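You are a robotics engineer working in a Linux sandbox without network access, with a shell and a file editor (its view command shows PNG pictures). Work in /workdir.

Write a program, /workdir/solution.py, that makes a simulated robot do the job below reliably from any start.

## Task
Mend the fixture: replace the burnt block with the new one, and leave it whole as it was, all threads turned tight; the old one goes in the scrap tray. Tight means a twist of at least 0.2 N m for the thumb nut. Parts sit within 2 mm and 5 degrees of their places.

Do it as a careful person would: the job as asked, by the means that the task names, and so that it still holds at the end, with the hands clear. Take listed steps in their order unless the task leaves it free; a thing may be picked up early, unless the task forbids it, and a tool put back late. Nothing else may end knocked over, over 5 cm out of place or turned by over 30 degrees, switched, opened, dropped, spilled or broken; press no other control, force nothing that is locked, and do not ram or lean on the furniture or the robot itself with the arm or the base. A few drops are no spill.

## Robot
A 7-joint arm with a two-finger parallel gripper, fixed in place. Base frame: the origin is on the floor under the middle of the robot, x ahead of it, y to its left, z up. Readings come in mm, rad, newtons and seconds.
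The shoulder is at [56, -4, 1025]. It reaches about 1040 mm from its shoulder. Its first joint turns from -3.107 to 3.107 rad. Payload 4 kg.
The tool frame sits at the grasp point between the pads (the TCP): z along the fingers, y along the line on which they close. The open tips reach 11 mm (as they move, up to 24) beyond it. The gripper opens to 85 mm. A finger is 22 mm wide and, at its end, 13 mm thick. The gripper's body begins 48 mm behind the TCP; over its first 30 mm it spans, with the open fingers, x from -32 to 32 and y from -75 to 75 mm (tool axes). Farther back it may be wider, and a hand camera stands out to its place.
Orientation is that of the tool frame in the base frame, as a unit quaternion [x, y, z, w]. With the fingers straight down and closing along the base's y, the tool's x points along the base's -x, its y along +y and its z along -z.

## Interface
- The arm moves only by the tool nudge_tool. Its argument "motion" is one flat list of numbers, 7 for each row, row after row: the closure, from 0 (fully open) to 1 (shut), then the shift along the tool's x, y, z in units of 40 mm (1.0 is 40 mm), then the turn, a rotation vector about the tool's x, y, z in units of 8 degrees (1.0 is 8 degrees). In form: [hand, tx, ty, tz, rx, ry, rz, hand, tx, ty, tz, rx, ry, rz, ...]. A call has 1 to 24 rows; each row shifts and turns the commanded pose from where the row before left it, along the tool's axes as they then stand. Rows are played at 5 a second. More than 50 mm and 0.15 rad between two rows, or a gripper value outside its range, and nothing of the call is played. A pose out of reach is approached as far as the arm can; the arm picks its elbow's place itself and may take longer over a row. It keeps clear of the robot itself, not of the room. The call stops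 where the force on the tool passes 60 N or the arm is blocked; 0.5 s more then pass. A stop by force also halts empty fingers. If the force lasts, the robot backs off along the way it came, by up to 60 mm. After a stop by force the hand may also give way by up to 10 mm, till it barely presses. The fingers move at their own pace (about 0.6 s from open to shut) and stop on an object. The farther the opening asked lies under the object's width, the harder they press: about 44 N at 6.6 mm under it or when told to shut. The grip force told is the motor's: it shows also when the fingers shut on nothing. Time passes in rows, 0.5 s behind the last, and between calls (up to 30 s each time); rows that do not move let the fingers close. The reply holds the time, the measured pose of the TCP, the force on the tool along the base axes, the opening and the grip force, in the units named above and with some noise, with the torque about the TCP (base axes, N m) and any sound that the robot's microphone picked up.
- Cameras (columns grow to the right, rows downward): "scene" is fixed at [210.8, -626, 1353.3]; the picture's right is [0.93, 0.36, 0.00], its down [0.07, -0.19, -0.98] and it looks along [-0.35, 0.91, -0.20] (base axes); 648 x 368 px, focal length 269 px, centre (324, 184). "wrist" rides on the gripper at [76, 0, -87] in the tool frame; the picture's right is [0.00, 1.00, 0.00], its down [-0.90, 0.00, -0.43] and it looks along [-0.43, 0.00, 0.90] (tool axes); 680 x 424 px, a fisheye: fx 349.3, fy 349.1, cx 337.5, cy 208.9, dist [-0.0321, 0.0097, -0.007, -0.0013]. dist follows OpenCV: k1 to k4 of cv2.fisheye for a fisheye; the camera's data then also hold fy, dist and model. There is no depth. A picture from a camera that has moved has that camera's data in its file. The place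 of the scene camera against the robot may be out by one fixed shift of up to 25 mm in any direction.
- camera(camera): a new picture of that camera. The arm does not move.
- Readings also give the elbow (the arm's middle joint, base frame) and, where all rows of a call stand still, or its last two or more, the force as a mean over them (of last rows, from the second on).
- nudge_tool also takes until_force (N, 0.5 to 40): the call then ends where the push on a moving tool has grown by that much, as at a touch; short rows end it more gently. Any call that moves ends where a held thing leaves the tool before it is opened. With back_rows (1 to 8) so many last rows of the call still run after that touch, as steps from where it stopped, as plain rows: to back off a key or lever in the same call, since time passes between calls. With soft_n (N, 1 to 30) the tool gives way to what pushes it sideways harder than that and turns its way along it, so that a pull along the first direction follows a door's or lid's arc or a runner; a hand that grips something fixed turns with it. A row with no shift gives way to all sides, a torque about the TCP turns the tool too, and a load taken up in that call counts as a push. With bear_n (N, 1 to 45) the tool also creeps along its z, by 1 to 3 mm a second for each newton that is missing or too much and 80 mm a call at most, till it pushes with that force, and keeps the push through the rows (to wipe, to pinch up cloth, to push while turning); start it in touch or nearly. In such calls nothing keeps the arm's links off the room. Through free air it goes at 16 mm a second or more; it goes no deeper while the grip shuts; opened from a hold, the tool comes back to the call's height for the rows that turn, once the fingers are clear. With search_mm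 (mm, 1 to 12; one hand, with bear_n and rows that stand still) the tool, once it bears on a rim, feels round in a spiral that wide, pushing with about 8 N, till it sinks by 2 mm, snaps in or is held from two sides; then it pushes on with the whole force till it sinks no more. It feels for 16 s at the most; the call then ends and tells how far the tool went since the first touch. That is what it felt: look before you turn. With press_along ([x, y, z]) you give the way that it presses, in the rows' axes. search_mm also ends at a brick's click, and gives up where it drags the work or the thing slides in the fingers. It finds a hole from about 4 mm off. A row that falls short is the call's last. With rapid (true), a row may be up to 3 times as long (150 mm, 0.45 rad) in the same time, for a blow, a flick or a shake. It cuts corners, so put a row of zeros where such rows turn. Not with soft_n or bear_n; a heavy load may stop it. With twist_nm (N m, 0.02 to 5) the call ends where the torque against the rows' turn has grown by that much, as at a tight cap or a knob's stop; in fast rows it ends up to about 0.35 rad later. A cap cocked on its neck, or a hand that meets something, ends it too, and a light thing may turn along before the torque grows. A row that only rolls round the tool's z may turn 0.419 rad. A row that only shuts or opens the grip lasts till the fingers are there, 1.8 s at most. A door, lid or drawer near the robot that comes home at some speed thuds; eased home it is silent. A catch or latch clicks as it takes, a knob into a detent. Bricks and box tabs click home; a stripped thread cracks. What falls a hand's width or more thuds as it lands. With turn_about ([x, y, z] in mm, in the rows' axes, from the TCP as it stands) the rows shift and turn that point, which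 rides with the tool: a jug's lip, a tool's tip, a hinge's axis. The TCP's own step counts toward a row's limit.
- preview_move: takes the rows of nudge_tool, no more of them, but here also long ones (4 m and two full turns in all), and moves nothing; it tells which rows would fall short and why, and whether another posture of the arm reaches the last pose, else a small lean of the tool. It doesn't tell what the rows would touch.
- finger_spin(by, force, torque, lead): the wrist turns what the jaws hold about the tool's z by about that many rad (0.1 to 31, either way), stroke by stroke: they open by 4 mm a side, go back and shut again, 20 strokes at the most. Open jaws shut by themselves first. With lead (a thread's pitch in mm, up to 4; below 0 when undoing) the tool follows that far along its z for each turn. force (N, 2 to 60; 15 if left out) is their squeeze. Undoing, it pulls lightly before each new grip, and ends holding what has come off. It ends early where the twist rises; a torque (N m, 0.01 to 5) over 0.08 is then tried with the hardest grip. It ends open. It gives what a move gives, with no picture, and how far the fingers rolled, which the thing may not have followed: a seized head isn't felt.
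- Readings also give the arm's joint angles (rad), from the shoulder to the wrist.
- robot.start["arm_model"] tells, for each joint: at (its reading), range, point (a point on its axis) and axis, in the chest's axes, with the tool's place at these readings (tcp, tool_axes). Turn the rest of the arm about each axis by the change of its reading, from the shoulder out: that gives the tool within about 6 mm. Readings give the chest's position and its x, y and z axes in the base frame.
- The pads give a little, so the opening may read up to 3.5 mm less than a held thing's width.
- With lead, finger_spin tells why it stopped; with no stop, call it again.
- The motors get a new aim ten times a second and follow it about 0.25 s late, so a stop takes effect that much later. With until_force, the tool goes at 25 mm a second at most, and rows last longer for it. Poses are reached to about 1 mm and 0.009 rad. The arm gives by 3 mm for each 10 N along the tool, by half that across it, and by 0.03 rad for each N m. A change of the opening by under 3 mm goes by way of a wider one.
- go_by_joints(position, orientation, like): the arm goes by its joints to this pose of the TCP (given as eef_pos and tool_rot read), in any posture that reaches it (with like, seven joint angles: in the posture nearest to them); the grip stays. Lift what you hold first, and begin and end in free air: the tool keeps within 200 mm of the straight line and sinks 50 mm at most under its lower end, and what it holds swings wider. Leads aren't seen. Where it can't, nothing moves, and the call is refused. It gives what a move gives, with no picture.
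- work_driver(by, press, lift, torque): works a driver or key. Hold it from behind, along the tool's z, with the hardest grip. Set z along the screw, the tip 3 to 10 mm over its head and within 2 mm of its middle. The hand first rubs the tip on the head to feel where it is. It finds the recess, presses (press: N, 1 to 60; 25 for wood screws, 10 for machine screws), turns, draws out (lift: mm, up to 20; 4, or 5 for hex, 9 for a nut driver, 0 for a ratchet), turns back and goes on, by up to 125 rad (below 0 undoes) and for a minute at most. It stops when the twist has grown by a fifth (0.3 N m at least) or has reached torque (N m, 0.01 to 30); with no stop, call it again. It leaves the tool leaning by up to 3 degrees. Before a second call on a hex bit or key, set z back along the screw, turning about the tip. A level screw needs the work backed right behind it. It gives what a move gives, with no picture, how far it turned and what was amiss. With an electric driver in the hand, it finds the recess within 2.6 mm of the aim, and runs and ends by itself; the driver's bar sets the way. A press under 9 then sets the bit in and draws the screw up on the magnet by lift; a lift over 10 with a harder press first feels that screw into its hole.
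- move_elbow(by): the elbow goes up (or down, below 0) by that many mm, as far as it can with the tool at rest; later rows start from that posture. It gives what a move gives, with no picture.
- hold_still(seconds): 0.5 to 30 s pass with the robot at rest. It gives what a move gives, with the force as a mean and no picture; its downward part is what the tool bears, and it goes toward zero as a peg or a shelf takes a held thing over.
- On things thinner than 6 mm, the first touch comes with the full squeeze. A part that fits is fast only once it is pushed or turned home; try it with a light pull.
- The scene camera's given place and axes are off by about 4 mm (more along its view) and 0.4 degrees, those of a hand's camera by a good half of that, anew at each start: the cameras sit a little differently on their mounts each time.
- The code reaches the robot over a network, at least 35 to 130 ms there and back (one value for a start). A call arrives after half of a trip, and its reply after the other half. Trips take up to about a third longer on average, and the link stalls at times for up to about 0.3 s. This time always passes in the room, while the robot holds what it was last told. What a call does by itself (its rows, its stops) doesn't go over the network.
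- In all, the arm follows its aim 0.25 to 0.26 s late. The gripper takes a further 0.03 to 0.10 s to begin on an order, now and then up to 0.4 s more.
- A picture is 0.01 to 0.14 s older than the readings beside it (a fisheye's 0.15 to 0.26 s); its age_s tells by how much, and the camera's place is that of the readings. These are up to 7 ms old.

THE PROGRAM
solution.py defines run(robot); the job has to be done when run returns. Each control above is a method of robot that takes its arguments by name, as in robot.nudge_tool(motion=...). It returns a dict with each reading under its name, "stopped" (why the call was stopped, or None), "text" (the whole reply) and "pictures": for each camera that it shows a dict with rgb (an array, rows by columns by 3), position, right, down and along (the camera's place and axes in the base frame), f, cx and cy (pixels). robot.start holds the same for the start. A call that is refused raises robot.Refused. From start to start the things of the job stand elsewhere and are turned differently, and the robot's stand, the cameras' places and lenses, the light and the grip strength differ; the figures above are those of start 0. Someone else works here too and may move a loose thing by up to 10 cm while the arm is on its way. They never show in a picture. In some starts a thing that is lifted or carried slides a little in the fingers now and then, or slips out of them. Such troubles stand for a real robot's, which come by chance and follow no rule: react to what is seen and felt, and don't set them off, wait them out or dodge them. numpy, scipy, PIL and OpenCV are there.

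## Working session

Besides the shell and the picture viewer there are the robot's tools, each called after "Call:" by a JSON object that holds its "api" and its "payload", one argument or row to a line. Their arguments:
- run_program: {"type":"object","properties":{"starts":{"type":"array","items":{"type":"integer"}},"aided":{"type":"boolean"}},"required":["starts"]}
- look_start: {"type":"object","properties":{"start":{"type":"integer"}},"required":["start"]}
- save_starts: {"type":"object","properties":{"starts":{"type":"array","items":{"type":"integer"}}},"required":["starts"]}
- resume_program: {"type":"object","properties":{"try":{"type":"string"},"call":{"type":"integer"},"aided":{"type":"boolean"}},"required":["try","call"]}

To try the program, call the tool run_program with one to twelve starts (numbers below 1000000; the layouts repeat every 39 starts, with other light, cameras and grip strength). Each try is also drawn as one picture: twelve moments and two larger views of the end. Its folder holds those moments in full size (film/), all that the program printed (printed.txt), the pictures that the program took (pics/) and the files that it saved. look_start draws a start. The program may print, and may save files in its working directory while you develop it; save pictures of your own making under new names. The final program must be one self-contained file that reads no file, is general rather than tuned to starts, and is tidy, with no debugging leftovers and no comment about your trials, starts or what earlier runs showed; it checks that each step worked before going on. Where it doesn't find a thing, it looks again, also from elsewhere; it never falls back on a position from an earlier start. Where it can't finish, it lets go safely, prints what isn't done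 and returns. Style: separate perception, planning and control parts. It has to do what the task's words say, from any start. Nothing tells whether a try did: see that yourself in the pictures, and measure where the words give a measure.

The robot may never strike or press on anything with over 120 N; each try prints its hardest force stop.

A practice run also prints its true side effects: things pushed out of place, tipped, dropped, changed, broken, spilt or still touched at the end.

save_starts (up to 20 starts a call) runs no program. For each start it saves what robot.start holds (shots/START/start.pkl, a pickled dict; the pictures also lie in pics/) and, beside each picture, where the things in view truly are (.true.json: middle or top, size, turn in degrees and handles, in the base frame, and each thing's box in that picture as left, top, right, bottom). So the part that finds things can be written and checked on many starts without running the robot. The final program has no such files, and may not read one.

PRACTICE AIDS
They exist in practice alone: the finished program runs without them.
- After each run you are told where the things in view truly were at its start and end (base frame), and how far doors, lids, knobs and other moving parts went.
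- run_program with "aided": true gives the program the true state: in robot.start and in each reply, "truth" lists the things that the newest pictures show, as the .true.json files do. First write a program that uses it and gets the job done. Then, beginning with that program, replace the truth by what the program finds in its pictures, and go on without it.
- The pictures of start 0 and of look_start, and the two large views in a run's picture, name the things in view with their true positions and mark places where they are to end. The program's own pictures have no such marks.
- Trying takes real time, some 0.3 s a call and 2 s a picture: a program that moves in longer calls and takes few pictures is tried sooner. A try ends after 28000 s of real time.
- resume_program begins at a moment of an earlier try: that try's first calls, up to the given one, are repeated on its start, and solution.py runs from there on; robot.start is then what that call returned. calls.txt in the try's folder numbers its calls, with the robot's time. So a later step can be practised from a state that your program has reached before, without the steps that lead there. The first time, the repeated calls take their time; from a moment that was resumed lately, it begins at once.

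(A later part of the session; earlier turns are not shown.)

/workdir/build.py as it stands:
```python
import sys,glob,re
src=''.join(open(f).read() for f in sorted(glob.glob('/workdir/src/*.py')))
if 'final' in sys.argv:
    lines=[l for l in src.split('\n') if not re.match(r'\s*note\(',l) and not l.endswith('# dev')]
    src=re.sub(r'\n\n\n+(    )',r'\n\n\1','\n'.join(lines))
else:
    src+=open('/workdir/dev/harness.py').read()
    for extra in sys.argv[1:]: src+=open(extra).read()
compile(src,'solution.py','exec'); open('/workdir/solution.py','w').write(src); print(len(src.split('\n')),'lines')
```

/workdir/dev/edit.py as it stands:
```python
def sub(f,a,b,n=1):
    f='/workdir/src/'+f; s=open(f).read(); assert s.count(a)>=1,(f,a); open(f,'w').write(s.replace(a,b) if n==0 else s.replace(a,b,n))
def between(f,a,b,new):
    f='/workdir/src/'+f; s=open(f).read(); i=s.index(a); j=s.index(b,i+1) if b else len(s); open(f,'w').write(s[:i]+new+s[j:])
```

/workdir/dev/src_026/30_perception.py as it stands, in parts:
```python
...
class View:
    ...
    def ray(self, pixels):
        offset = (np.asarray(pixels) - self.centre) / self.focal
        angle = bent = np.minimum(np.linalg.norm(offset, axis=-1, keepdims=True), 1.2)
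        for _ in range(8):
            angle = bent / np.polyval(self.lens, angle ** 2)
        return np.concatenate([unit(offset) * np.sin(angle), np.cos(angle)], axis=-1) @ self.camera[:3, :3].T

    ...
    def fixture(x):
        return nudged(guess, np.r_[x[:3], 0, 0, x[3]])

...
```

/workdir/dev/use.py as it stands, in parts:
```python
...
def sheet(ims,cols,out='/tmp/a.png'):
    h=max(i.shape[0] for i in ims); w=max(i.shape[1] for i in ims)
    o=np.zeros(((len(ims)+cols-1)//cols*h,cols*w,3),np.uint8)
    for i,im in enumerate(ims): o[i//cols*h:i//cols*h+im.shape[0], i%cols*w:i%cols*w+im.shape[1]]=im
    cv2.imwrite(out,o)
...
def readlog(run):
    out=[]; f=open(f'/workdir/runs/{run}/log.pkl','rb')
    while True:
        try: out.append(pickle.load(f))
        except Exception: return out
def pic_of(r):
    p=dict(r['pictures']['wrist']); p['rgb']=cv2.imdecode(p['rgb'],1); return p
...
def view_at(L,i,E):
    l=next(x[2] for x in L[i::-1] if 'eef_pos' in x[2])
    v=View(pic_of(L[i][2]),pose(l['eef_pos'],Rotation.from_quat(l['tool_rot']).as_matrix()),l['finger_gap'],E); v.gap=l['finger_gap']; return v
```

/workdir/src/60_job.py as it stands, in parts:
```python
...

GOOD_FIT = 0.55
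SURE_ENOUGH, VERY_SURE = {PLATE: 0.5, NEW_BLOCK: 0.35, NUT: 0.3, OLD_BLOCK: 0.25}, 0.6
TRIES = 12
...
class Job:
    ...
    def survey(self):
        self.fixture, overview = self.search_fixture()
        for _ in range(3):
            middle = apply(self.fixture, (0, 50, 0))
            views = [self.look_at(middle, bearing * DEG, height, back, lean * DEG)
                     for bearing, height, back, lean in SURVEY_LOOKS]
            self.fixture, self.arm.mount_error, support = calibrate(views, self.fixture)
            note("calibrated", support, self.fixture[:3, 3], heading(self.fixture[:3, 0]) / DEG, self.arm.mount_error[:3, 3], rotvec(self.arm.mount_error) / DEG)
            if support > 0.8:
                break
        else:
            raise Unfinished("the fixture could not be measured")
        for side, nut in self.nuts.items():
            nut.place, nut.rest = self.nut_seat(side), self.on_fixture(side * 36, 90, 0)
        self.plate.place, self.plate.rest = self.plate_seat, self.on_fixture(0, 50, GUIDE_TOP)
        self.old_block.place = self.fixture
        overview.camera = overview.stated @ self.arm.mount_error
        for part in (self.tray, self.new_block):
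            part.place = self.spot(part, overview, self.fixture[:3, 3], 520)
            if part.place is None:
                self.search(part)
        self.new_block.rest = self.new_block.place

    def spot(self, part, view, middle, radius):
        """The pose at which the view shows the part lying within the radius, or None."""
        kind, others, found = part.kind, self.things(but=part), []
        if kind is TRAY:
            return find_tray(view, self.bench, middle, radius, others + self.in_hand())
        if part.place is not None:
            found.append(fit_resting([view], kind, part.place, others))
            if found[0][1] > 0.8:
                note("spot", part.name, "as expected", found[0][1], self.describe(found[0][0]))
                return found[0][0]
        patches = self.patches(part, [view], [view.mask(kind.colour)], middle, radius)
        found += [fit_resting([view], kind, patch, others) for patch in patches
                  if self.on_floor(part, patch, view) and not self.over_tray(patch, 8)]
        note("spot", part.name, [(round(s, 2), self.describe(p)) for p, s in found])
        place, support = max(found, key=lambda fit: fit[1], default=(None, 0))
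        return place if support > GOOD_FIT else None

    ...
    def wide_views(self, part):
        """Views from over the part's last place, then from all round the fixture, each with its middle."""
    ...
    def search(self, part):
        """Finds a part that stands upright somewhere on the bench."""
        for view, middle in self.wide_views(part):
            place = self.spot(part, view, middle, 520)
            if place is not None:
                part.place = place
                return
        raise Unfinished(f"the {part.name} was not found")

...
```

```bash
cd /workdir && cat dev/use.py; ls runs/022_start110 runs/022_start110/pics | head -30; sed -n '/MEDDLE /,$p' runs/030_start48/notes.txt | grep -E "MISHAP|NO ROOM|STEP|pick" | cut -c1-140
```

```text
import glob,pickle,sys,re,json
for _f in sorted(glob.glob('/workdir/src/*.py')): exec(open(_f).read())
np.set_printoptions(suppress=True,linewidth=170,precision=2)
def note(*a): print(*a)
def oldview(f,err=np.eye(4)):
    L=pickle.load(open(f,'rb')); l=L['last']
    v=View(L['pictures']['wrist'],pose(l['eef_pos'],Rotation.from_quat(l['tool_rot']).as_matrix()),l['finger_gap'],err); v.truth=L.get('truth'); return v
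def overlay(v,things,s=3,margin=15,size=None):
    im=cv2.resize(v.rgb[...,::-1].astype(np.uint8),None,fx=s,fy=s,interpolation=cv2.INTER_CUBIC); allp=[]
    for sh,pl in things:
        P=apply(pl,sh.points); ok=edges_in_sight(v,sh,pl,things); uv=v.project(P); allp.append(uv)
        for p in uv[ok]: cv2.circle(im,tuple(np.round((p+0.5)*s-0.5).astype(int).tolist()),1,(0,255,0),-1)
    if margin is None: return im
    a=np.vstack(allp); lo=np.maximum(a.min(0)-margin,0); hi=np.minimum(a.max(0)+margin,[680,424])
    c=im[int(lo[1]*s):int(hi[1]*s),int(lo[0]*s):int(hi[0]*s)]
    return c if c.size else im[:10,:10]
def sheet(ims,cols,out='/tmp/a.png'):
    h=max(i.shape[0] for i in ims); w=max(i.shape[1] for i in ims)
    o=np.zeros(((len(ims)+cols-1)//cols*h,cols*w,3),np.uint8)
    for i,im in enumerate(ims): o[i//cols*h:i//cols*h+im.shape[0], i%cols*w:i%cols*w+im.shape[1]]=im
    cv2.imwrite(out,o)
def exactF(c):
    U=np.array([1,-1,0])/2**.5; V=np.array([1,1,0])/2**.5; c=np.array(c,float)
    p=(round((c@U+130)/50)*50-130)*U+(round((c@V-523)/50)*50+523)*V
    return level(p[0],p[1],785,-45*DEG)
def readlog(run):
    out=[]; f=open(f'/workdir/runs/{run}/log.pkl','rb')
    while True:
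        try: out.append(pickle.load(f))
        except Exception: return out
def pic_of(r):
    p=dict(r['pictures']['wrist']); p['rgb']=cv2.imdecode(p['rgb'],1); return p
def calib_of(run):
    l=[x for x in open(f'/workdir/runs/{run}/notes.txt') if 'calibrated' in x][-1]
    a=[float(x) for x in re.findall(r'-?\d+\.\d*',l.split('calibrated')[1])]
    return level(*a[1:4],a[4]*DEG),pose(a[5:8],np.array(a[8:11])*DEG)
def views_of(run):
    L=readlog(run); F,E=calib_of(run); out={}
    for i,(n,k,r) in enumerate(L):
        if n=='camera':
            l=next(x[2] for x in L[i::-1] if 'eef_pos' in x[2])
            out[i]=View(pic_of(r),pose(l['eef_pos'],Rotation.from_quat(l['tool_rot']).as_matrix()),l['finger_gap'],E); out[i].gap=l['finger_gap']
    return F,out
from scipy.optimize import least_squares
def dimfit(make,m0,items,reaches=(3,2,2),free=None):
    """items: (view, pose, doubt6, others). make(m)->Shape with fixed sample count"""
    m=np.array(m0,float); X=[np.zeros(6) for _ in items]
    for reach in reaches:
        sh=make(m); obs=[]
        for (v,pl,db,oth),x in zip(items,X):
            p=nudged(pl,x); seen=edges_in_sight(v,sh,p,oth); ic=inverse(v.camera)@p
            px,n=edge_normals(v,ic,sh.points[seen],sh.tangents[seen]); off,c=nearest_edges(v,px,n,reach); ok=c>10
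            obs.append((np.nonzero(seen)[0][ok],(px+off[:,None]*n)[ok],n[ok]))
        for _ in range(3):
            P=make(m).points; Pd=[make(m+1e-3*e).points for e in np.eye(len(m))]; N=len(m)+6*len(items); A=np.zeros((N,N)); b=np.zeros(N); R=[]
            for k,((v,pl,db,oth),(idx,q,n)) in enumerate(zip(items,obs)):
                f=lambda P,x:((v.project(apply(nudged(pl,x),P[idx]))-q)*n).sum(1)
                r=f(P,X[k]); J=np.array([(f(p,X[k])-r)/1e-3 for p in Pd]+[(f(P,X[k]+1e-5*e)-r)/1e-5 for e in np.eye(6)]).T
                w=1/(1+(r/(0.25*reach))**2); ii=np.r_[np.arange(len(m)),len(m)+6*k+np.arange(6)]
                A[np.ix_(ii,ii)]+=J.T@(J*w[:,None]); b[ii]+=J.T@(w*r); R.append((idx,r))
            pr=np.r_[np.full(len(m),1/4.),np.concatenate([1/np.array(i[2],float)**2 for i in items])]
            d=-np.linalg.solve(A+np.diag(pr),b+pr*np.r_[m-m0,np.concatenate(X)]); m+=d[:len(m)]; X=[x+e for x,e in zip(X,d[len(m):].reshape(-1,6))]
    return m,X,R
def crop(v,p,r=70,s=4):
    uv=v.project(np.array([p]))[0]; x,y=np.clip(uv.astype(int),-100,780)
    im=v.rgb[...,::-1].astype(np.uint8); im=cv2.copyMakeBorder(im,500,500,500,500,cv2.BORDER_CONSTANT)
    return cv2.resize(im[y+500-r:y+500+r,x+500-r:x+500+r],None,fx=s,fy=s,interpolation=cv2.INTER_CUBIC)

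def view_at(L,i,E):
    l=next(x[2] for x in L[i::-1] if 'eef_pos' in x[2])
    v=View(pic_of(L[i][2]),pose(l['eef_pos'],Rotation.from_quat(l['tool_rot']).as_matrix()),l['finger_gap'],E); v.gap=l['finger_gap']; return v
runs/022_start110:
calls.txt
film.png
log.pkl
notes.txt
printed.txt
solution.py
[151] pick right thumb nut (36.9,90.8,27.1 yaw 88.6 tilt 179.6 ends 0) 26.70 38.40
[165] STEP take off the clamp plate 307.20
[173] pick clamp plate (0.9,-0.1,24.8 yaw -179.7 tilt 179.8 ends -0) 35.90 39.90
[183] NO ROOM clamp plate
[222] MISHAP the right thumb nut had to be laid out first t: 387.6 | eef_pos: [366.5, 499.6, 859.4] | tool_rot: [0.97, 0.243, 0.001, 0.002] 
[255] pick clamp plate (-0.0,0.2,25.4 yaw -0.6 tilt 179.8 ends -0) 36.00 41.60
[269] STEP put the burnt block in the scrap tray 448.40
[276] pick burnt block (-0.2,0.0,31.0 yaw -0.1 tilt 179.6 ends -0) 17.80 39.10
[294] STEP put the new block on its pins 476.90
[304] pick new block (153.0,-6.2,-4.0 yaw 71.3 tilt 179.7 ends 0) 18.10 39.40
[326] STEP put the clamp plate back 514.40
[334] pick clamp plate (-1.8,50.3,24.6 yaw -0.1 tilt 179.9 ends -0) 36.20 42.90
[356] STEP screw on the left thumb nut 547.70
[370] pick left thumb nut (-3.3,44.8,27.1 yaw 93.6 tilt 179.7 ends 0) 26.30 39.40
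[422] STEP screw on the right thumb nut 681.70
[432] pick right thumb nut (37.0,90.6,27.7 yaw 88.7 tilt 179.6 ends -0) 26.50 39.10
[484] STEP tighten the left thumb nut 809.80
[498] STEP tighten the right thumb nut 840.00
[517] STEP confirm that all parts are in their places 872.10ls: cannot access 'runs/022_start110/pics': No such file or directory
```

```bash
cd /workdir && python3 - <<'E'
import sys; sys.path.insert(0,'dev')
from edit import *
sub('60_job.py','GOOD_FIT = 0.55\n','GOOD_FIT, CLEAR_FIT = 0.55, 0.78\n')
sub('60_job.py','part.place = self.spot(part, overview, self.fixture[:3, 3], 520)','part.place = self.spot(part, overview, self.fixture[:3, 3], 520, CLEAR_FIT)')
sub('60_job.py','def spot(self, part, view, middle, radius):','def spot(self, part, view, middle, radius, least=GOOD_FIT):')
sub('60_job.py','if found[0][1] > 0.8:','if found[0][1] > CLEAR_FIT:')
sub('60_job.py','return place if support > GOOD_FIT else None','return place if support > least else None')
sub('60_job.py','''        for view, middle in self.wide_views(part):
            place = self.spot(part, view, middle, 520)
            if place is not None:
                part.place = place
                return
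''','''        for least in (CLEAR_FIT, GOOD_FIT):
            for view, middle in self.wide_views(part):
                place = self.spot(part, view, middle, 520, least)
                if place is not None:
                    part.place = place
                    return
''')
E
cp -r src dev/src_030; python3 build.py dev/p_inject.py
```

```text
1767 lines
```

Call:
{"api": "run_program", "payload": {
  "starts": [1001,1002,1003,1004,1005,1006,1007,1008,1009,1010],
  "aided": true
}}

```text
start 1001: the program ran to its end; ended at 1117 s after 679 calls; force stops 0; side effects: none; picture: runs/031_start1001/film.png
truly, at the start (base frame, mm): new block middle [342.0, 454.0, 763.0], turned 114.0 degrees; clamp plate middle [207.0, 532.0, 795.0], turned -45.0 degrees; thumb nut middle [175.0, 565.0, 807.0], turned -45.0 degrees; thumb nut middle [240.0, 500.0, 807.0], turned -45.0 degrees; burnt block middle [207.0, 532.0, 798.0], turned -45.0 degrees; scrap tray top [466.0, 323.0, 754.0], turned -44.0 degrees; scrap tray middle [466.0, 323.0, 765.0], turned -44.0 degrees
truly, at the end (base frame, mm): new block middle [207.0, 532.0, 798.0], turned 135.0 degrees; clamp plate middle [207.0, 533.0, 795.0], turned -45.0 degrees; thumb nut middle [175.0, 565.0, 807.0], turned -156.0 degrees; thumb nut middle [240.0, 500.0, 807.0], turned 170.0 degrees; scrap tray middle [466.0, 323.0, 765.0], turned -44.0 degrees
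The fixture is mended.

start 1002: the program ran to its end; ended at 891 s after 550 calls; force stops 0; side effects: none; picture: runs/031_start1002/film.png
truly, at the start (base frame, mm): new block middle [296.0, 445.0, 763.0], turned 22.0 degrees; clamp plate middle [207.0, 532.0, 795.0], turned -45.0 degrees; thumb nut middle [175.0, 565.0, 807.0], turned -45.0 degrees; thumb nut middle [240.0, 500.0, 807.0], turned -45.0 degrees; burnt block middle [207.0, 532.0, 798.0], turned -45.0 degrees; scrap tray top [464.0, 427.0, 754.0], turned -45.0 degrees; scrap tray middle [464.0, 427.0, 765.0], turned -45.0 degrees
truly, at the end (base frame, mm): new block middle [207.0, 533.0, 798.0], turned -45.0 degrees; clamp plate middle [208.0, 532.0, 795.0], turned -45.0 degrees; thumb nut middle [175.0, 565.0, 807.0], turned 176.0 degrees; thumb nut middle [240.0, 500.0, 807.0], turned 61.0 degrees; burnt block middle [465.0, 424.0, 767.0], turned -73.0 degrees; scrap tray top [464.0, 427.0, 754.0], turned -45.0 degrees; scrap tray middle [464.0, 427.0, 765.0], turned -45.0 degrees
The fixture is mended.

start 1003: the program ran to its end; ended at 930 s after 561 calls; force stops 0; side effects: none; picture: runs/031_start1003/film.png
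truly, at the start (base frame, mm): new block middle [473.0, 544.0, 763.0], turned -155.0 degrees; clamp plate middle [278.0, 532.0, 795.0], turned -45.0 degrees; thumb nut middle [245.0, 565.0, 807.0], turned -45.0 degrees; thumb nut middle [310.0, 500.0, 807.0], turned -45.0 degrees; burnt block middle [278.0, 532.0, 798.0], turned -45.0 degrees; scrap tray top [511.0, 412.0, 754.0], turned -56.0 degrees
truly, at the end (base frame, mm): new block middle [278.0, 532.0, 798.0], turned 135.0 degrees; clamp plate middle [278.0, 532.0, 795.0], turned -45.0 degrees; thumb nut middle [245.0, 565.0, 807.0], turned 177.0 degrees; thumb nut middle [310.0, 500.0, 807.0], turned 176.0 degrees; burnt block middle [508.0, 409.0, 767.0], turned -69.0 degrees; scrap tray top [511.0, 412.0, 754.0], turned -56.0 degrees; scrap tray middle [511.0, 412.0, 765.0], turned -56.0 degrees
The fixture is mended.

start 1004: the program ran to its end; ended at 945 s after 556 calls; force stops 0; side effects: none; picture: runs/031_start1004/film.png
truly, at the start (base frame, mm): new block middle [404.0, 386.0, 763.0], turned -160.0 degrees; clamp plate middle [243.0, 426.0, 795.0], turned -45.0 degrees; thumb nut middle [210.0, 459.0, 807.0], turned -45.0 degrees; thumb nut middle [275.0, 394.0, 807.0], turned -45.0 degrees; burnt block middle [243.0, 426.0, 798.0], turned -45.0 degrees; scrap tray top [509.0, 227.0, 754.0], turned -53.0 degrees; scrap tray middle [509.0, 227.0, 765.0], turned -53.0 degrees
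truly, at the end (base frame, mm): new block middle [243.0, 426.0, 798.0], turned 135.0 degrees; clamp plate middle [243.0, 426.0, 795.0], turned -45.0 degrees; thumb nut middle [210.0, 459.0, 807.0], turned -177.0 degrees; thumb nut middle [275.0, 394.0, 807.0], turned 177.0 degrees; burnt block middle [523.0, 227.0, 764.0], turned -83.0 degrees; scrap tray top [509.0, 227.0, 754.0], turned -53.0 degrees; scrap tray middle [509.0, 227.0, 765.0], turned -53.0 degrees
The fixture is mended.

start 1005: the program ran to its end; ended at 972 s after 694 calls; force stops 0; side effects: fx burnt was dropped, not set down; picture: runs/031_start1005/film.png
truly, at the start (base frame, mm): new block middle [318.0, 508.0, 763.0], turned -122.0 degrees; clamp plate middle [207.0, 603.0, 795.0], turned -45.0 degrees; thumb nut middle [175.0, 636.0, 807.0], turned -45.0 degrees; thumb nut middle [240.0, 571.0, 807.0], turned -45.0 degrees; burnt block middle [207.0, 603.0, 798.0], turned -45.0 degrees; scrap tray top [507.0, 434.0, 754.0], turned -41.0 degrees
truly, at the end (base frame, mm): new block middle [318.0, 508.0, 763.0], turned -122.0 degrees; clamp plate middle [243.0, 639.0, 796.0], turned -45.0 degrees; thumb nut middle [246.0, 690.0, 793.0], turned -137.0 degrees; thumb nut middle [296.0, 641.0, 793.0], turned -137.0 degrees; burnt block middle [451.0, 422.0, 767.0], turned -69.0 degrees; scrap tray top [506.0, 434.0, 754.0], turned -41.0 degrees; scrap tray middle [506.0, 434.0, 765.0], turned -41.0 degrees
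Stopped: the burnt block could not be laid in the tray. Not done: put the burnt block in the scrap tray; put the new block on its pins; put the clamp plate back; screw on the left thumb nut; screw on the right thumb nut; tighten the left thumb nut; tighten the right thumb nut; confirm that all parts are in their places.

start 1006: the program ran to its end; ended at 1210 s after 719 calls; force stops 0; side effects: none; picture: runs/031_start1006/film.png
truly, at the start (base frame, mm): new block middle [315.0, 522.0, 763.0], turned -52.0 degrees; clamp plate middle [243.0, 639.0, 795.0], turned -45.0 degrees; thumb nut middle [210.0, 671.0, 807.0], turned -45.0 degrees; thumb nut middle [275.0, 606.0, 807.0], turned -45.0 degrees; burnt block middle [243.0, 639.0, 798.0], turned -45.0 degrees; scrap tray top [492.0, 552.0, 754.0], turned -47.0 degrees
truly, at the end (base frame, mm): new block middle [242.0, 639.0, 798.0], turned -45.0 degrees; clamp plate middle [242.0, 639.0, 795.0], turned -45.0 degrees; thumb nut middle [210.0, 671.0, 807.0], turned 45.0 degrees; thumb nut middle [275.0, 606.0, 807.0], turned 166.0 degrees; burnt block middle [491.0, 553.0, 767.0], turned -67.0 degrees; scrap tray top [492.0, 552.0, 754.0], turned -47.0 degrees; scrap tray middle [492.0, 552.0, 765.0], turned -47.0 degrees
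The fixture is mended.

start 1007: the program ran to its end; ended at 65 s after 85 calls; force stops 0; side effects: none; picture: runs/031_start1007/film.png
truly, at the start (base frame, mm): new block middle [105.0, 768.0, 763.0], turned -94.0 degrees; clamp plate middle [136.0, 603.0, 795.0], turned -45.0 degrees; thumb nut middle [104.0, 636.0, 807.0], turned -45.0 degrees; thumb nut middle [169.0, 571.0, 807.0], turned -45.0 degrees; burnt block middle [136.0, 603.0, 798.0], turned -45.0 degrees; scrap tray top [342.0, 490.0, 754.0], turned -42.0 degrees; scrap tray middle [342.0, 490.0, 765.0], turned -42.0 degrees
truly, at the end (base frame, mm): new block middle [105.0, 768.0, 763.0], turned -94.0 degrees; clamp plate middle [136.0, 603.0, 795.0], turned -45.0 degrees; thumb nut middle [104.0, 636.0, 807.0], turned -45.0 degrees; thumb nut middle [169.0, 571.0, 807.0], turned -45.0 degrees; burnt block middle [136.0, 603.0, 798.0], turned -45.0 degrees; scrap tray top [342.0, 490.0, 754.0], turned -42.0 degrees; scrap tray middle [342.0, 490.0, 765.0], turned -42.0 degrees
Stopped: the fixture was not found. Not done: find the fixture, the new block and the tray; take off the left thumb nut; take off the right thumb nut; take off the clamp plate; put the burnt block in the scrap tray; put the new block on its pins; put the clamp plate back; screw on the left thumb nut; screw on the right thumb nut; tighten the left thumb nut; tighten the right thumb nut; confirm that all parts are in their places.

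start 1008: the program ran to its end; ended at 955 s after 580 calls; force stops 0; side effects: none; picture: runs/031_start1008/film.png
truly, at the start (base frame, mm): new block middle [477.0, 487.0, 763.0], turned 35.0 degrees; clamp plate middle [313.0, 568.0, 795.0], turned -45.0 degrees; thumb nut middle [281.0, 600.0, 807.0], turned -45.0 degrees; thumb nut middle [346.0, 535.0, 807.0], turned -45.0 degrees; burnt block middle [313.0, 568.0, 798.0], turned -45.0 degrees; scrap tray top [582.0, 377.0, 754.0], turned -26.0 degrees; scrap tray middle [582.0, 377.0, 765.0], turned -26.0 degrees
truly, at the end (base frame, mm): new block middle [313.0, 568.0, 798.0], turned 135.0 degrees; clamp plate middle [313.0, 568.0, 795.0], turned -45.0 degrees; thumb nut middle [281.0, 600.0, 807.0], turned 166.0 degrees; thumb nut middle [346.0, 535.0, 807.0], turned 169.0 degrees; burnt block middle [584.0, 377.0, 767.0], turned -75.0 degrees; scrap tray top [582.0, 377.0, 754.0], turned -26.0 degrees; scrap tray middle [582.0, 377.0, 765.0], turned -26.0 degrees
The fixture is mended.

start 1009: the program ran to its end; ended at 1312 s after 765 calls; force stops 0; side effects: none; picture: runs/031_start1009/film.png
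truly, at the start (base frame, mm): new block middle [397.0, 510.0, 763.0], turned 107.0 degrees; clamp plate middle [278.0, 603.0, 795.0], turned -45.0 degrees; thumb nut middle [245.0, 636.0, 807.0], turned -45.0 degrees; thumb nut middle [310.0, 571.0, 807.0], turned -45.0 degrees; burnt block middle [278.0, 603.0, 798.0], turned -45.0 degrees; scrap tray top [543.0, 419.0, 754.0], turned -57.0 degrees; scrap tray middle [543.0, 419.0, 765.0], turned -57.0 degrees
truly, at the end (base frame, mm): new block middle [278.0, 603.0, 798.0], turned 135.0 degrees; clamp plate middle [277.0, 603.0, 795.0], turned -45.0 degrees; thumb nut middle [245.0, 636.0, 807.0], turned 118.0 degrees; thumb nut middle [310.0, 571.0, 807.0], turned -39.0 degrees; burnt block middle [541.0, 410.0, 764.0], turned 151.0 degrees; scrap tray top [544.0, 419.0, 754.0], turned -57.0 degrees; scrap tray middle [544.0, 419.0, 765.0], turned -57.0 degrees; leaflet middle [77.0, 931.0, 883.0], turned -33.0 degrees
The fixture is mended.

start 1010: the program ran to its end; ended at 891 s after 540 calls; force stops 0; side effects: none; picture: runs/031_start1010/film.png
truly, at the start (base frame, mm): new block middle [439.0, 417.0, 763.0], turned -139.0 degrees; clamp plate middle [278.0, 462.0, 795.0], turned -45.0 degrees; thumb nut middle [245.0, 494.0, 807.0], turned -45.0 degrees; thumb nut middle [310.0, 429.0, 807.0], turned -45.0 degrees; burnt block middle [278.0, 462.0, 798.0], turned -45.0 degrees; scrap tray top [559.0, 300.0, 754.0], turned -16.0 degrees
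truly, at the end (base frame, mm): new block middle [278.0, 462.0, 798.0], turned -45.0 degrees; clamp plate middle [277.0, 461.0, 795.0], turned -45.0 degrees; thumb nut middle [245.0, 494.0, 807.0], turned 148.0 degrees; thumb nut middle [310.0, 429.0, 807.0], turned 145.0 degrees; burnt block middle [560.0, 301.0, 767.0], turned -78.0 degrees; scrap tray top [559.0, 300.0, 754.0], turned -16.0 degrees; scrap tray middle [559.0, 300.0, 765.0], turned -16.0 degrees; leaflet middle [70.0, 788.0, 883.0], turned -32.0 degrees
The fixture is mended.
```

View /workdir/runs/031_start1007/film.png

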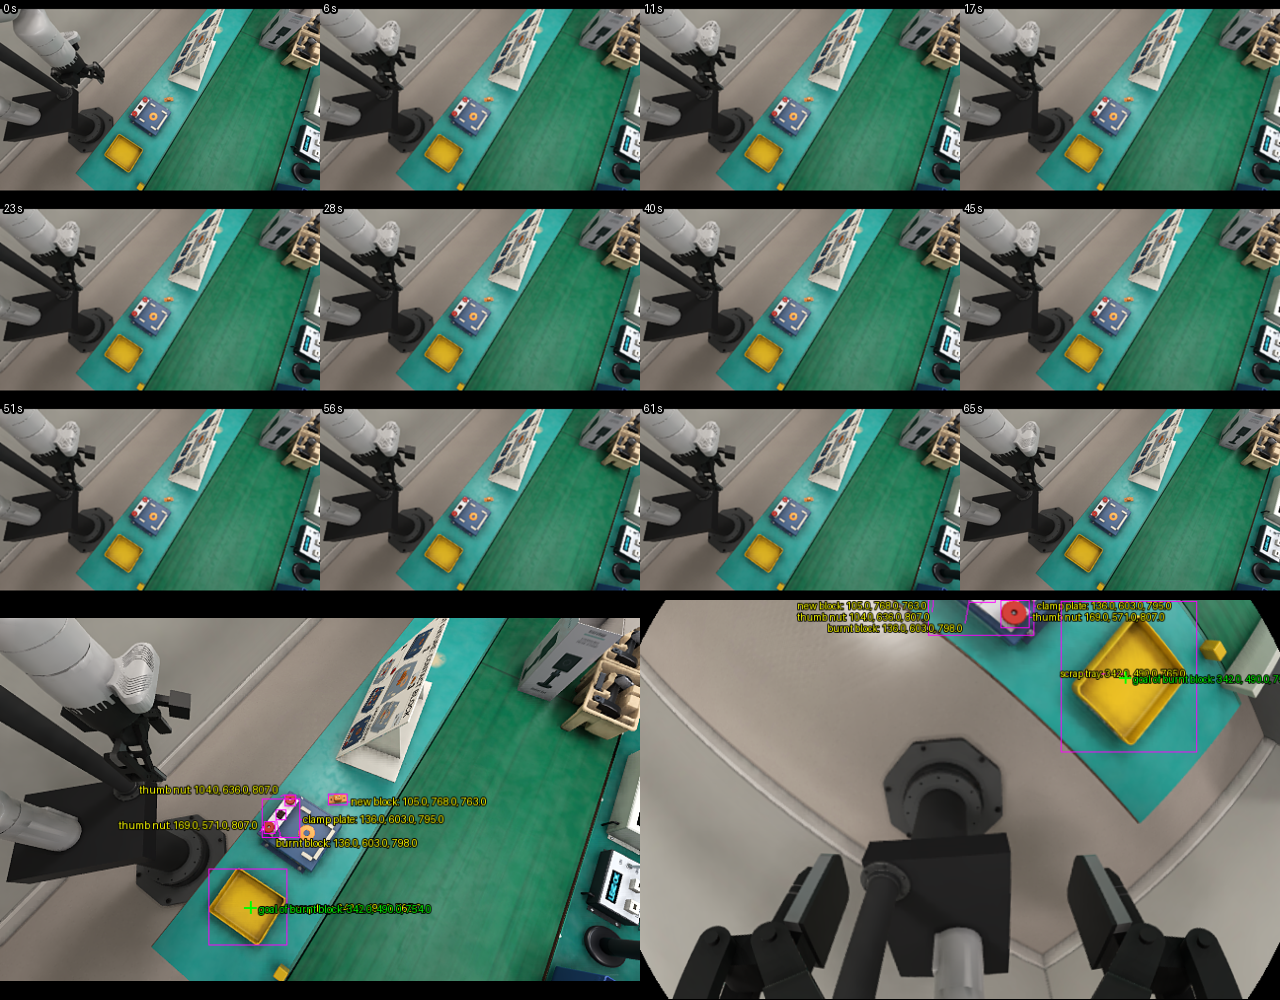

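View /workdir/runs/031_start1005/film.png

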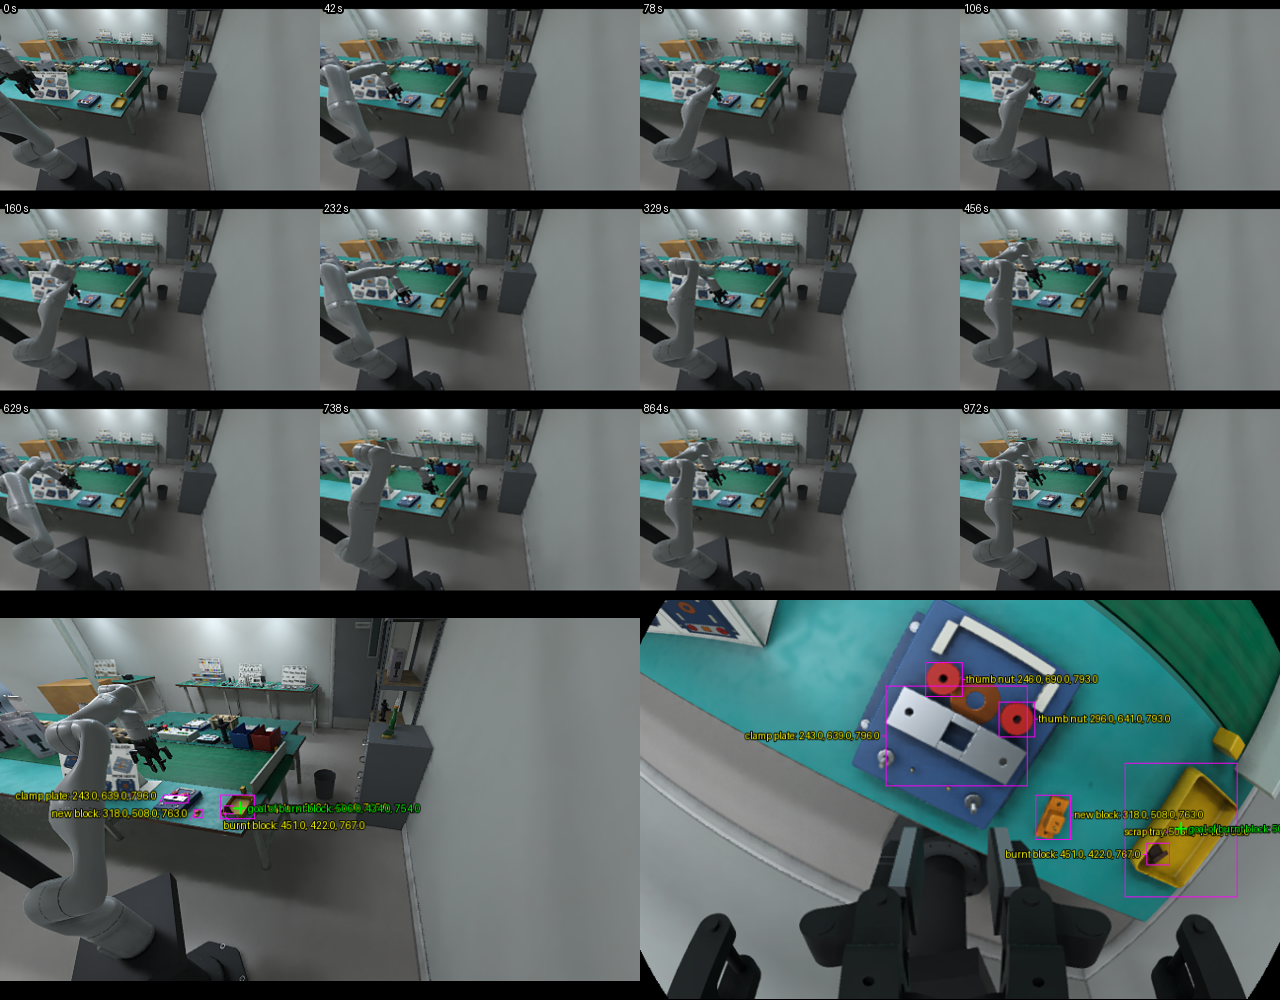

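```bash
cd /workdir; cat runs/031_start1007/notes.txt | head; sed -n '/STEP put the burnt/,$p' runs/031_start1005/notes.txt | grep -v "thumb nut" | cut -c1-200 | head -70
```

```text
[0] STEP find the fixture, the new block and the tray 0.00
[4] KEYS {'out of reach, approached as far as the arm can': "row 6 (row 6: the arm would meet the robot's body; short by 7.0 mm and 0.122 rad)"}
[7] KEYS {'out of reach, approached as far as the arm can': "row 1 (row 1: the arm would meet the robot's body; short by 36.0 mm and 0.105 rad)"}
[10] KEYS {'out of reach, approached as far as the arm can': "row 1 (row 1: the arm would meet the robot's body; short by 35.0 mm and 0.105 rad)"}
[13] KEYS {'out of reach, approached as far as the arm can': "row 1 (row 1: the arm would meet the robot's body; short by 37.0 mm and 0.105 rad)"}
[16] KEYS {'out of reach, approached as far as the arm can': "row 1 (row 1: the arm would meet the robot's body; short by 37.0 mm and 0.105 rad)"}
[17] KEYS {'out of reach, approached as far as the arm can': "row 1 (row 1: the arm would meet the robot's body; short by 35.0 mm and 0.087 rad)"}
[18] KEYS {'out of reach, approached as far as the arm can': "row 1 (row 1: the arm would meet the robot's body; short by 37.0 mm and 0.105 rad)"}
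[19] KEYS {'out of reach, approached as far as the arm can': "row 1 (row 1: the arm would meet the robot's body; short by 37.0 mm and 0.105 rad)"}
[22] KEYS {'out of reach, approached as far as the arm can': "row 1 (row 1: the arm would meet the robot's body; short by 37.0 mm and 0.105 rad)"}
[223] STEP put the burnt block in the scrap tray 381.20
[227] spot burnt block [(0.78, '(0.2,-0.0,-0.2 yaw 0.0 tilt 0.0 ends 0)'), (0.77, '(0.2,0.0,-0.2 yaw -180.0 tilt 0.0 ends -0)'), (0.41, '(-17.3,-0.0,-0.1 yaw -179.8 tilt 0.0 ends 0)'), (0.39, '(17.0,-
[234] pick burnt block (0.4,-0.2,30.8 yaw 0.1 tilt 179.7 ends 0) 18.20 40.10
[240] tray False
[260] tray False
[267] tray False
[284] MISHAP the scrap tray could not be made out from near by t: 457.0 | eef_pos: [243.0, 638.7, 985.5] | tool_rot: [0.797, 0.604, 0.001, 0.003] | wrist_force: [0.3, 0.7, -0.4] | mean force: [-0.17, 
[288] tray False
[289] STOPPED stopped in row 2: the held thing left the tool; the commanded pose is now the measured one
[289] MISHAP the part left the fingers t: 463.5 | eef_pos: [476.3, 405.0, 915.7] | tool_rot: [0.922, 0.376, 0.081, -0.036] | wrist_force: [-0.9, 0.0, 1.2] | moment: [0.03, 0.0, 0.03] | finger_gap: 7.7
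[294] tray False
[308] tray False
[314] tray False
[333] MISHAP the scrap tray could not be made out from near by t: 516.2 | eef_pos: [243.3, 638.9, 984.8] | tool_rot: [0.798, 0.603, -0.004, 0.0] | wrist_force: [-0.9, 0.2, -0.2] | mean force: [0.03, -
[337] tray False
[351] tray False
[357] tray False
[366] MISHAP the scrap tray could not be made out from near by t: 556.6 | eef_pos: [236.7, 619.9, 946.0] | tool_rot: [0.761, 0.575, 0.24, -0.179] | wrist_force: [0.3, 0.5, 0.4] | mean force: [-0.02, 0
[371] tray False
[378] tray False
[393] tray False
[411] MISHAP the scrap tray could not be made out from near by t: 613.0 | eef_pos: [241.6, 638.9, 984.8] | tool_rot: [0.799, 0.602, 0.0, -0.003] | wrist_force: [-0.6, -0.5, 0.2] | mean force: [0.04, 0
[415] tray False
[436] tray False
[448] tray False
[459] MISHAP the scrap tray could not be made out from near by t: 680.7 | eef_pos: [238.0, 618.5, 944.4] | tool_rot: [0.762, 0.574, 0.242, -0.178] | wrist_force: [-0.2, -0.5, 0.4] | mean force: [0.05,
[464] tray False
[471] tray False
[484] tray False
[487] MISHAP the scrap tray could not be made out from near by t: 713.9 | eef_pos: [481.4, 426.2, 914.0] | tool_rot: [0.92, 0.381, 0.079, -0.033] | wrist_force: [0.3, 0.1, -0.1] | mean force: [0.01, -
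[491] tray False
[507] tray False
[522] tray False
[532] MISHAP the scrap tray could not be made out from near by t: 768.5 | eef_pos: [238.7, 618.9, 946.3] | tool_rot: [0.762, 0.574, 0.24, -0.18] | wrist_force: [-1.1, -0.3, 0.2] | mean force: [-0.1, 0
[537] tray False
[543] tray False
[558] tray False
[562] MISHAP the scrap tray could not be made out from near by t: 803.0 | eef_pos: [480.7, 426.5, 915.5] | tool_rot: [0.92, 0.382, 0.076, -0.033] | wrist_force: [-0.1, 0.2, -0.4] | mean force: [0.01, 
[566] tray False
[581] tray False
[594] tray False
[610] MISHAP the scrap tray could not be made out from near by t: 865.1 | eef_pos: [242.9, 638.8, 985.4] | tool_rot: [0.797, 0.604, 0.002, -0.002] | wrist_force: [0.9, 0.2, 0.4] | mean force: [0.18, -
[614] tray False
[628] tray False
[641] tray False
[644] MISHAP the scrap tray could not be made out from near by t: 906.7 | eef_pos: [481.6, 425.3, 915.9] | tool_rot: [0.92, 0.382, 0.079, -0.033] | wrist_force: [-0.1, -0.5, -0.7] | mean force: [-0.01
[648] tray False
[662] tray False
[675] tray False
[692] MISHAP the scrap tray could not be made out from near by t: 969.4 | eef_pos: [243.0, 638.0, 985.4] | tool_rot: [0.797, 0.604, -0.002, 0.0] | wrist_force: [-0.1, 0.2, 0.4] | mean force: [0.24, -0
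```

```bash
cd /workdir && cat > /tmp/a.py <<'E'
exec(open('dev/use.py').read())
L=readlog('031_start1007')
s=L[0][2]
print(s.keys()); print(s['text']); 
p=s['pictures']['scene']; print({k:v for k,v in p.items() if k!='rgb'})
for i,(n,k,r) in enumerate(L[:30]):
    print(i,n,len(k.get('motion',[]))//7, r.get('eef_pos'), r.get('elbow'), r.get('joint angles'), [v for kk,v in r.items() if 'out of' in kk])
ims=[pic_of(r)['rgb'][...,::-1] for n,k,r in L if n=='camera'][:6]
sheet(ims,2)
E
python3 /tmp/a.py
```

```text
dict_keys(['stopped', 'text', 't', 'eef_pos', 'tool_rot', 'wrist_force', 'moment', 'finger_gap', 'grip_force', 'joint angles', 'elbow', 'chest position', 'chest axes', 'truth', 'pictures', 'arm_model'])
t: 0.0
eef_pos: [95.5, 449.6, 1046.7]
tool_rot: [0.0, 1.0, 0.001, 0.001]
wrist_force: [-0.5, 1.2, -0.1]
moment: [0.01, 0.01, -0.03]
finger_gap: 85.2
grip_force: 0.0
joint angles: [1.463, 0.347, -0.04, 1.429, 0.016, 1.363, 1.639]
elbow: [81.8, 141.3, 1420.7]
chest position: [0.0, 0.0, 1024.8]
chest axes: [[1.0, 0.0, 0.0], [0.0, 1.0, 0.0], [0.0, 0.0, 1.0]]
{'position': array([ 390.2,  651.8, 1494.3]), 'right': array([0.19, 0.98, 0.  ]), 'down': array([ 0.91, -0.17, -0.38]), 'along': array([-0.37,  0.07, -0.93]), 'f': 277.7, 'cx': 324.0, 'cy': 184.0, 'age_s': 0.108}
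0 start 0 [95.5, 449.6, 1046.7] [81.8, 141.3, 1420.7] [1.463, 0.347, -0.04, 1.429, 0.016, 1.363, 1.639] []
1 hold_still 0 [95.5, 449.6, 1046.6] [81.8, 141.3, 1420.7] [1.463, 0.347, -0.04, 1.429, 0.016, 1.363, 1.639] []
2 camera 0 None None None []
3 nudge_tool 2 [96.3, 449.5, 1101.0] [80.4, 134.6, 1424.7] [1.454, 0.33, -0.052, 1.281, 0.019, 1.527, 1.639] []
4 nudge_tool 9 [95.6, 449.6, 1099.1] [54.9, 133.1, 1424.6] [1.655, 0.318, 0.243, 1.309, -0.073, 1.506, 0.063] ["row 6 (row 6: the arm would meet the robot's body; short by 7.0 mm and 0.122 rad)"]
5 hold_still 0 [95.6, 449.6, 1099.4] [54.9, 133.1, 1424.6] [1.655, 0.318, 0.243, 1.309, -0.073, 1.506, 0.065] []
6 camera 0 None None None []
7 nudge_tool 7 [95.6, 449.6, 1099.4] [54.9, 133.1, 1424.6] [1.655, 0.318, 0.243, 1.309, -0.073, 1.506, 0.065] ["row 1 (row 1: the arm would meet the robot's body; short by 36.0 mm and 0.105 rad)"]
8 hold_still 0 [95.6, 449.6, 1099.4] [54.9, 133.1, 1424.6] [1.655, 0.318, 0.243, 1.309, -0.073, 1.506, 0.065] []
9 camera 0 None None None []
10 nudge_tool 8 [95.6, 449.6, 1099.4] [54.9, 133.1, 1424.6] [1.655, 0.318, 0.243, 1.309, -0.073, 1.506, 0.065] ["row 1 (row 1: the arm would meet the robot's body; short by 35.0 mm and 0.105 rad)"]
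11 hold_still 0 [95.6, 449.6, 1099.4] [54.9, 133.1, 1424.6] [1.655, 0.318, 0.243, 1.309, -0.073, 1.506, 0.065] []
12 camera 0 None None None []
13 nudge_tool 11 [95.6, 449.6, 1099.4] [54.9, 133.1, 1424.6] [1.655, 0.318, 0.243, 1.309, -0.073, 1.506, 0.065] ["row 1 (row 1: the arm would meet the robot's body; short by 37.0 mm and 0.105 rad)"]
14 hold_still 0 [95.6, 449.6, 1099.4] [54.9, 133.1, 1424.6] [1.655, 0.318, 0.243, 1.309, -0.073, 1.506, 0.065] []
15 camera 0 None None None []
16 nudge_tool 12 [95.6, 449.6, 1099.4] [54.9, 133.1, 1424.6] [1.655, 0.318, 0.243, 1.309, -0.073, 1.506, 0.065] ["row 1 (row 1: the arm would meet the robot's body; short by 37.0 mm and 0.105 rad)"]
17 nudge_tool 12 [97.5, 448.4, 1099.5] [54.7, 133.4, 1423.8] [1.651, 0.314, 0.243, 1.314, -0.073, 1.504, 0.068] ["row 1 (row 1: the arm would meet the robot's body; short by 35.0 mm and 0.087 rad)"]
18 nudge_tool 12 [97.4, 448.4, 1099.4] [54.1, 130.7, 1421.3] [1.651, 0.314, 0.243, 1.312, -0.073, 1.504, 0.068] ["row 1 (row 1: the arm would meet the robot's body; short by 37.0 mm and 0.105 rad)"]
19 nudge_tool 12 [97.4, 448.4, 1099.5] [54.1, 130.7, 1421.3] [1.651, 0.314, 0.243, 1.312, -0.073, 1.504, 0.068] ["row 1 (row 1: the arm would meet the robot's body; short by 37.0 mm and 0.105 rad)"]
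20 hold_still 0 [97.4, 448.4, 1099.5] [54.1, 130.7, 1421.3] [1.651, 0.314, 0.243, 1.312, -0.073, 1.504, 0.068] []
21 camera 0 None None None []
22 nudge_tool 11 [97.4, 448.4, 1099.5] [54.1, 130.7, 1421.3] [1.651, 0.314, 0.243, 1.312, -0.073, 1.504, 0.068] ["row 1 (row 1: the arm would meet the robot's body; short by 37.0 mm and 0.105 rad)"]
23 hold_still 0 [97.4, 448.4, 1099.5] [54.1, 130.7, 1421.3] [1.651, 0.314, 0.243, 1.312, -0.073, 1.504, 0.068] []
24 camera 0 None None None []
25 nudge_tool 12 [97.4, 448.4, 1099.5] [54.1, 130.7, 1421.3] [1.651, 0.314, 0.243, 1.312, -0.073, 1.504, 0.068] ["row 1 (row 1: the arm would meet the robot's body; short by 37.0 mm and 0.105 rad)"]
26 nudge_tool 12 [97.4, 448.4, 1099.5] [54.1, 130.7, 1421.3] [1.651, 0.314, 0.243, 1.312, -0.073, 1.504, 0.068] ["row 1 (row 1: the arm would meet the robot's body; short by 36.0 mm and 0.105 rad)"]
27 nudge_tool 12 [97.4, 448.4, 1099.5] [54.1, 130.7, 1421.3] [1.651, 0.314, 0.243, 1.312, -0.073, 1.504, 0.068] ["row 1 (row 1: the arm would meet the robot's body; short by 36.0 mm and 0.105 rad)"]
28 nudge_tool 12 [97.4, 448.4, 1099.5] [54.1, 130.7, 1421.3] [1.651, 0.314, 0.243, 1.312, -0.073, 1.504, 0.068] ["row 1 (row 1: the arm would meet the robot's body; short by 38.0 mm and 0.105 rad)"]
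29 hold_still 0 [97.4, 448.4, 1099.5] [54.1, 130.7, 1421.3] [1.651, 0.314, 0.243, 1.312, -0.073, 1.504, 0.068] []
```

View /tmp/a.png

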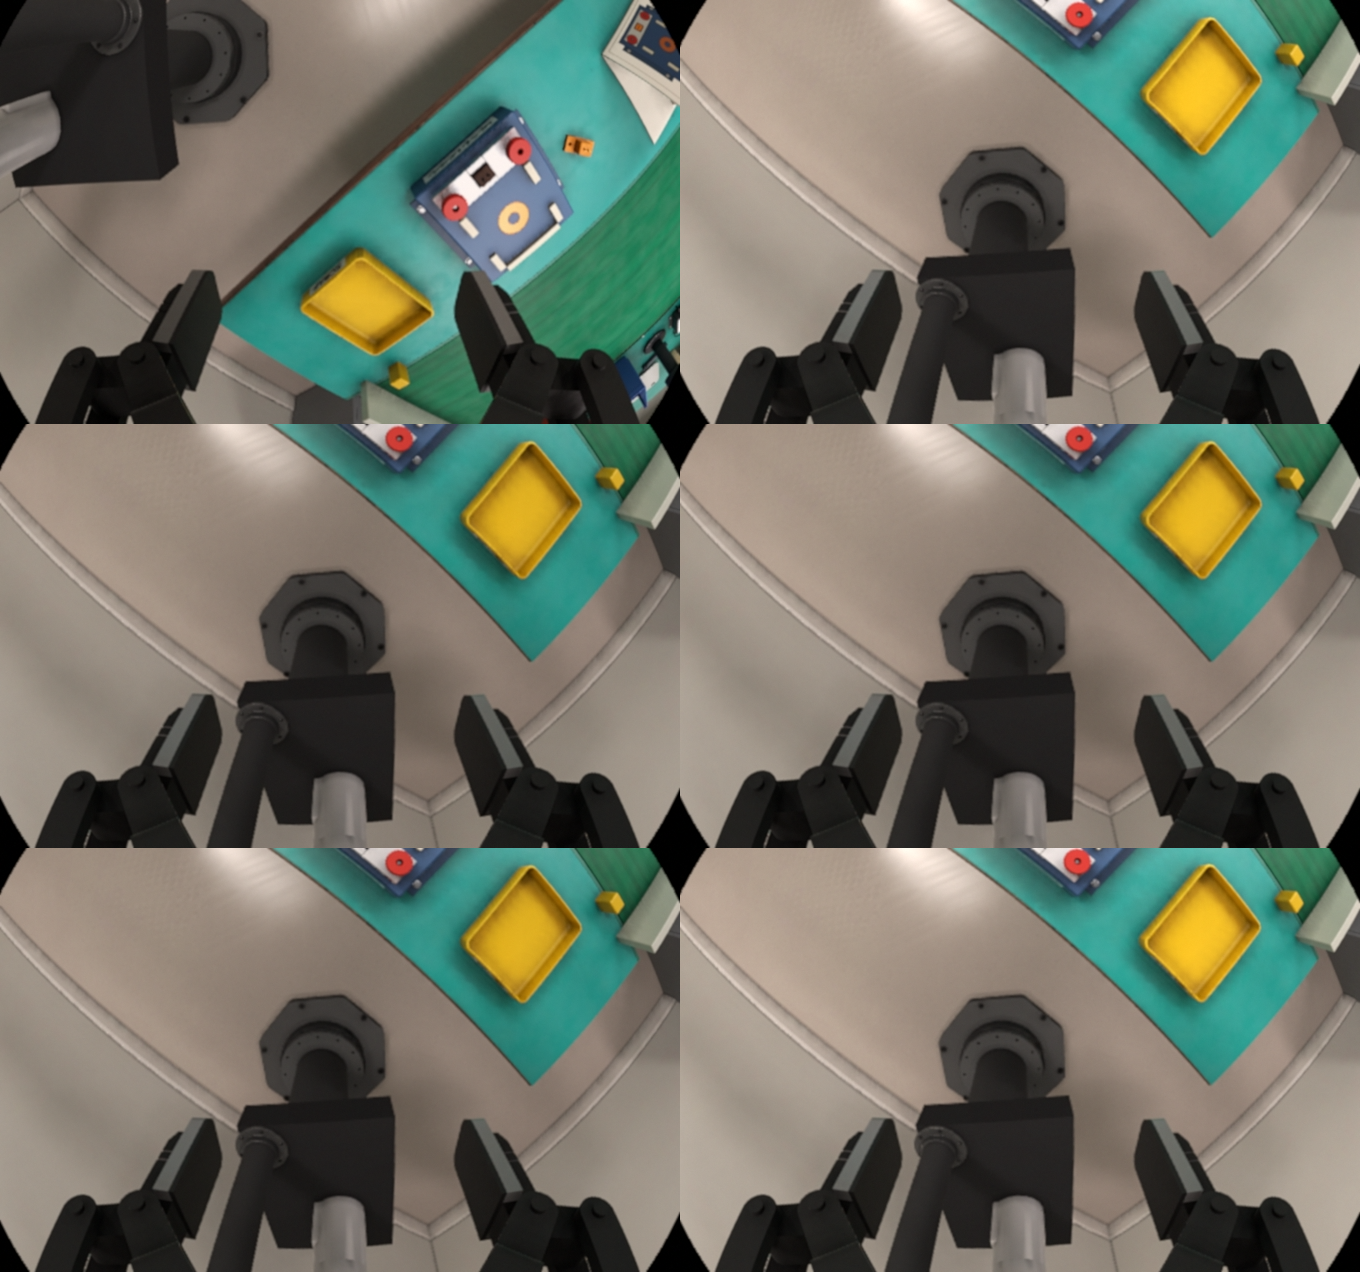

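```bash
cd /workdir && grep -c "robot's body" runs/*/notes.txt | grep -v ":0"; grep -h "out of reach" runs/0{17,22,25,26,27,28,29,30,31}*/notes.txt | sed 's/.*(row [0-9]*: //; s/; short.*//' | sort | uniq -c; cat > /tmp/a.py <<'E'
exec(open('dev/use.py').read())
L=readlog('031_start1007')
V=[view_at(L,i,np.eye(4)) for i in (2,6)]
def tri(px):
    A=np.zeros((3,3)); b=np.zeros(3)
    for v,p in zip(V,px):
        d=v.ray(np.array(p,float)); M=np.eye(3)-np.outer(d,d); A+=M; b+=M@v.camera[:3,3]
    return np.linalg.solve(A,b)
for z in (600,630,660,700):
  for v,p in zip(V,[(116,22),(261,299)]):
    d=v.ray(np.array(p,float)); print(z,v.camera[:3,3]+d*(z-v.camera[2,3])/d[2])
print(tri([(116,22),(261,299)]))
print(L[0][2]['arm_model'])
E
python3 /tmp/a.py; ls shots | wc -l
```

```text
runs/013_start42/notes.txt:1
runs/031_start1007/notes.txt:39
      1 joint 4 at its end (1 is at the shoulder)
     39 the arm would meet the robot's body
600 [-80.46  70.58 600.  ]
600 [-106.56   54.06  600.  ]
630 [-74.87  91.86 630.  ]
630 [-95.93  78.01 630.  ]
660 [-69.28 113.15 660.  ]
660 [-85.3  101.96 660.  ]
700 [-61.83 141.52 700.  ]
700 [-71.13 133.89 700.  ]
[-50.5  182.16 758.93]
{'at': [1.46311, 0.34715, -0.03997, 1.42995, 0.01588, 1.36275, 1.63817], 'range': [[-3.05433, 3.05433], [-2.19911, 2.19911], [-3.05433, 3.05433], [0.03491, 2.53073], [-3.05433, 3.05433], [-2.04204, 2.04204], [-3.05433, 3.05433]], 'point': [[60.0, 0.0, -128.4], [65.3, -0.6, 0.0], [79.4, 69.9, 197.8], [80.7, 141.5, 395.7], [88.1, 345.5, 353.2], [94.9, 449.0, 331.5], [95.1, 449.3, 164.0]], 'axis': [[0.0, 0.0, 1.0], [-0.9942, 0.1075, 0.0], [-0.0366, -0.3383, -0.9403], [-0.9974, 0.0701, 0.0136], [-0.0659, -0.9766, 0.2047], [-0.9978, 0.0669, -0.002], [-0.0021, -0.0017, 1.0]], 'slides': [False, False, False, False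, False, False, False], 'tcp': [95.4, 449.5, 22.0], 'tool_axes': [[-1.0, -0.0004, -0.0021], [-0.0004, 1.0, 0.0017], [0.0021, 0.0017, -1.0]]}
39
```

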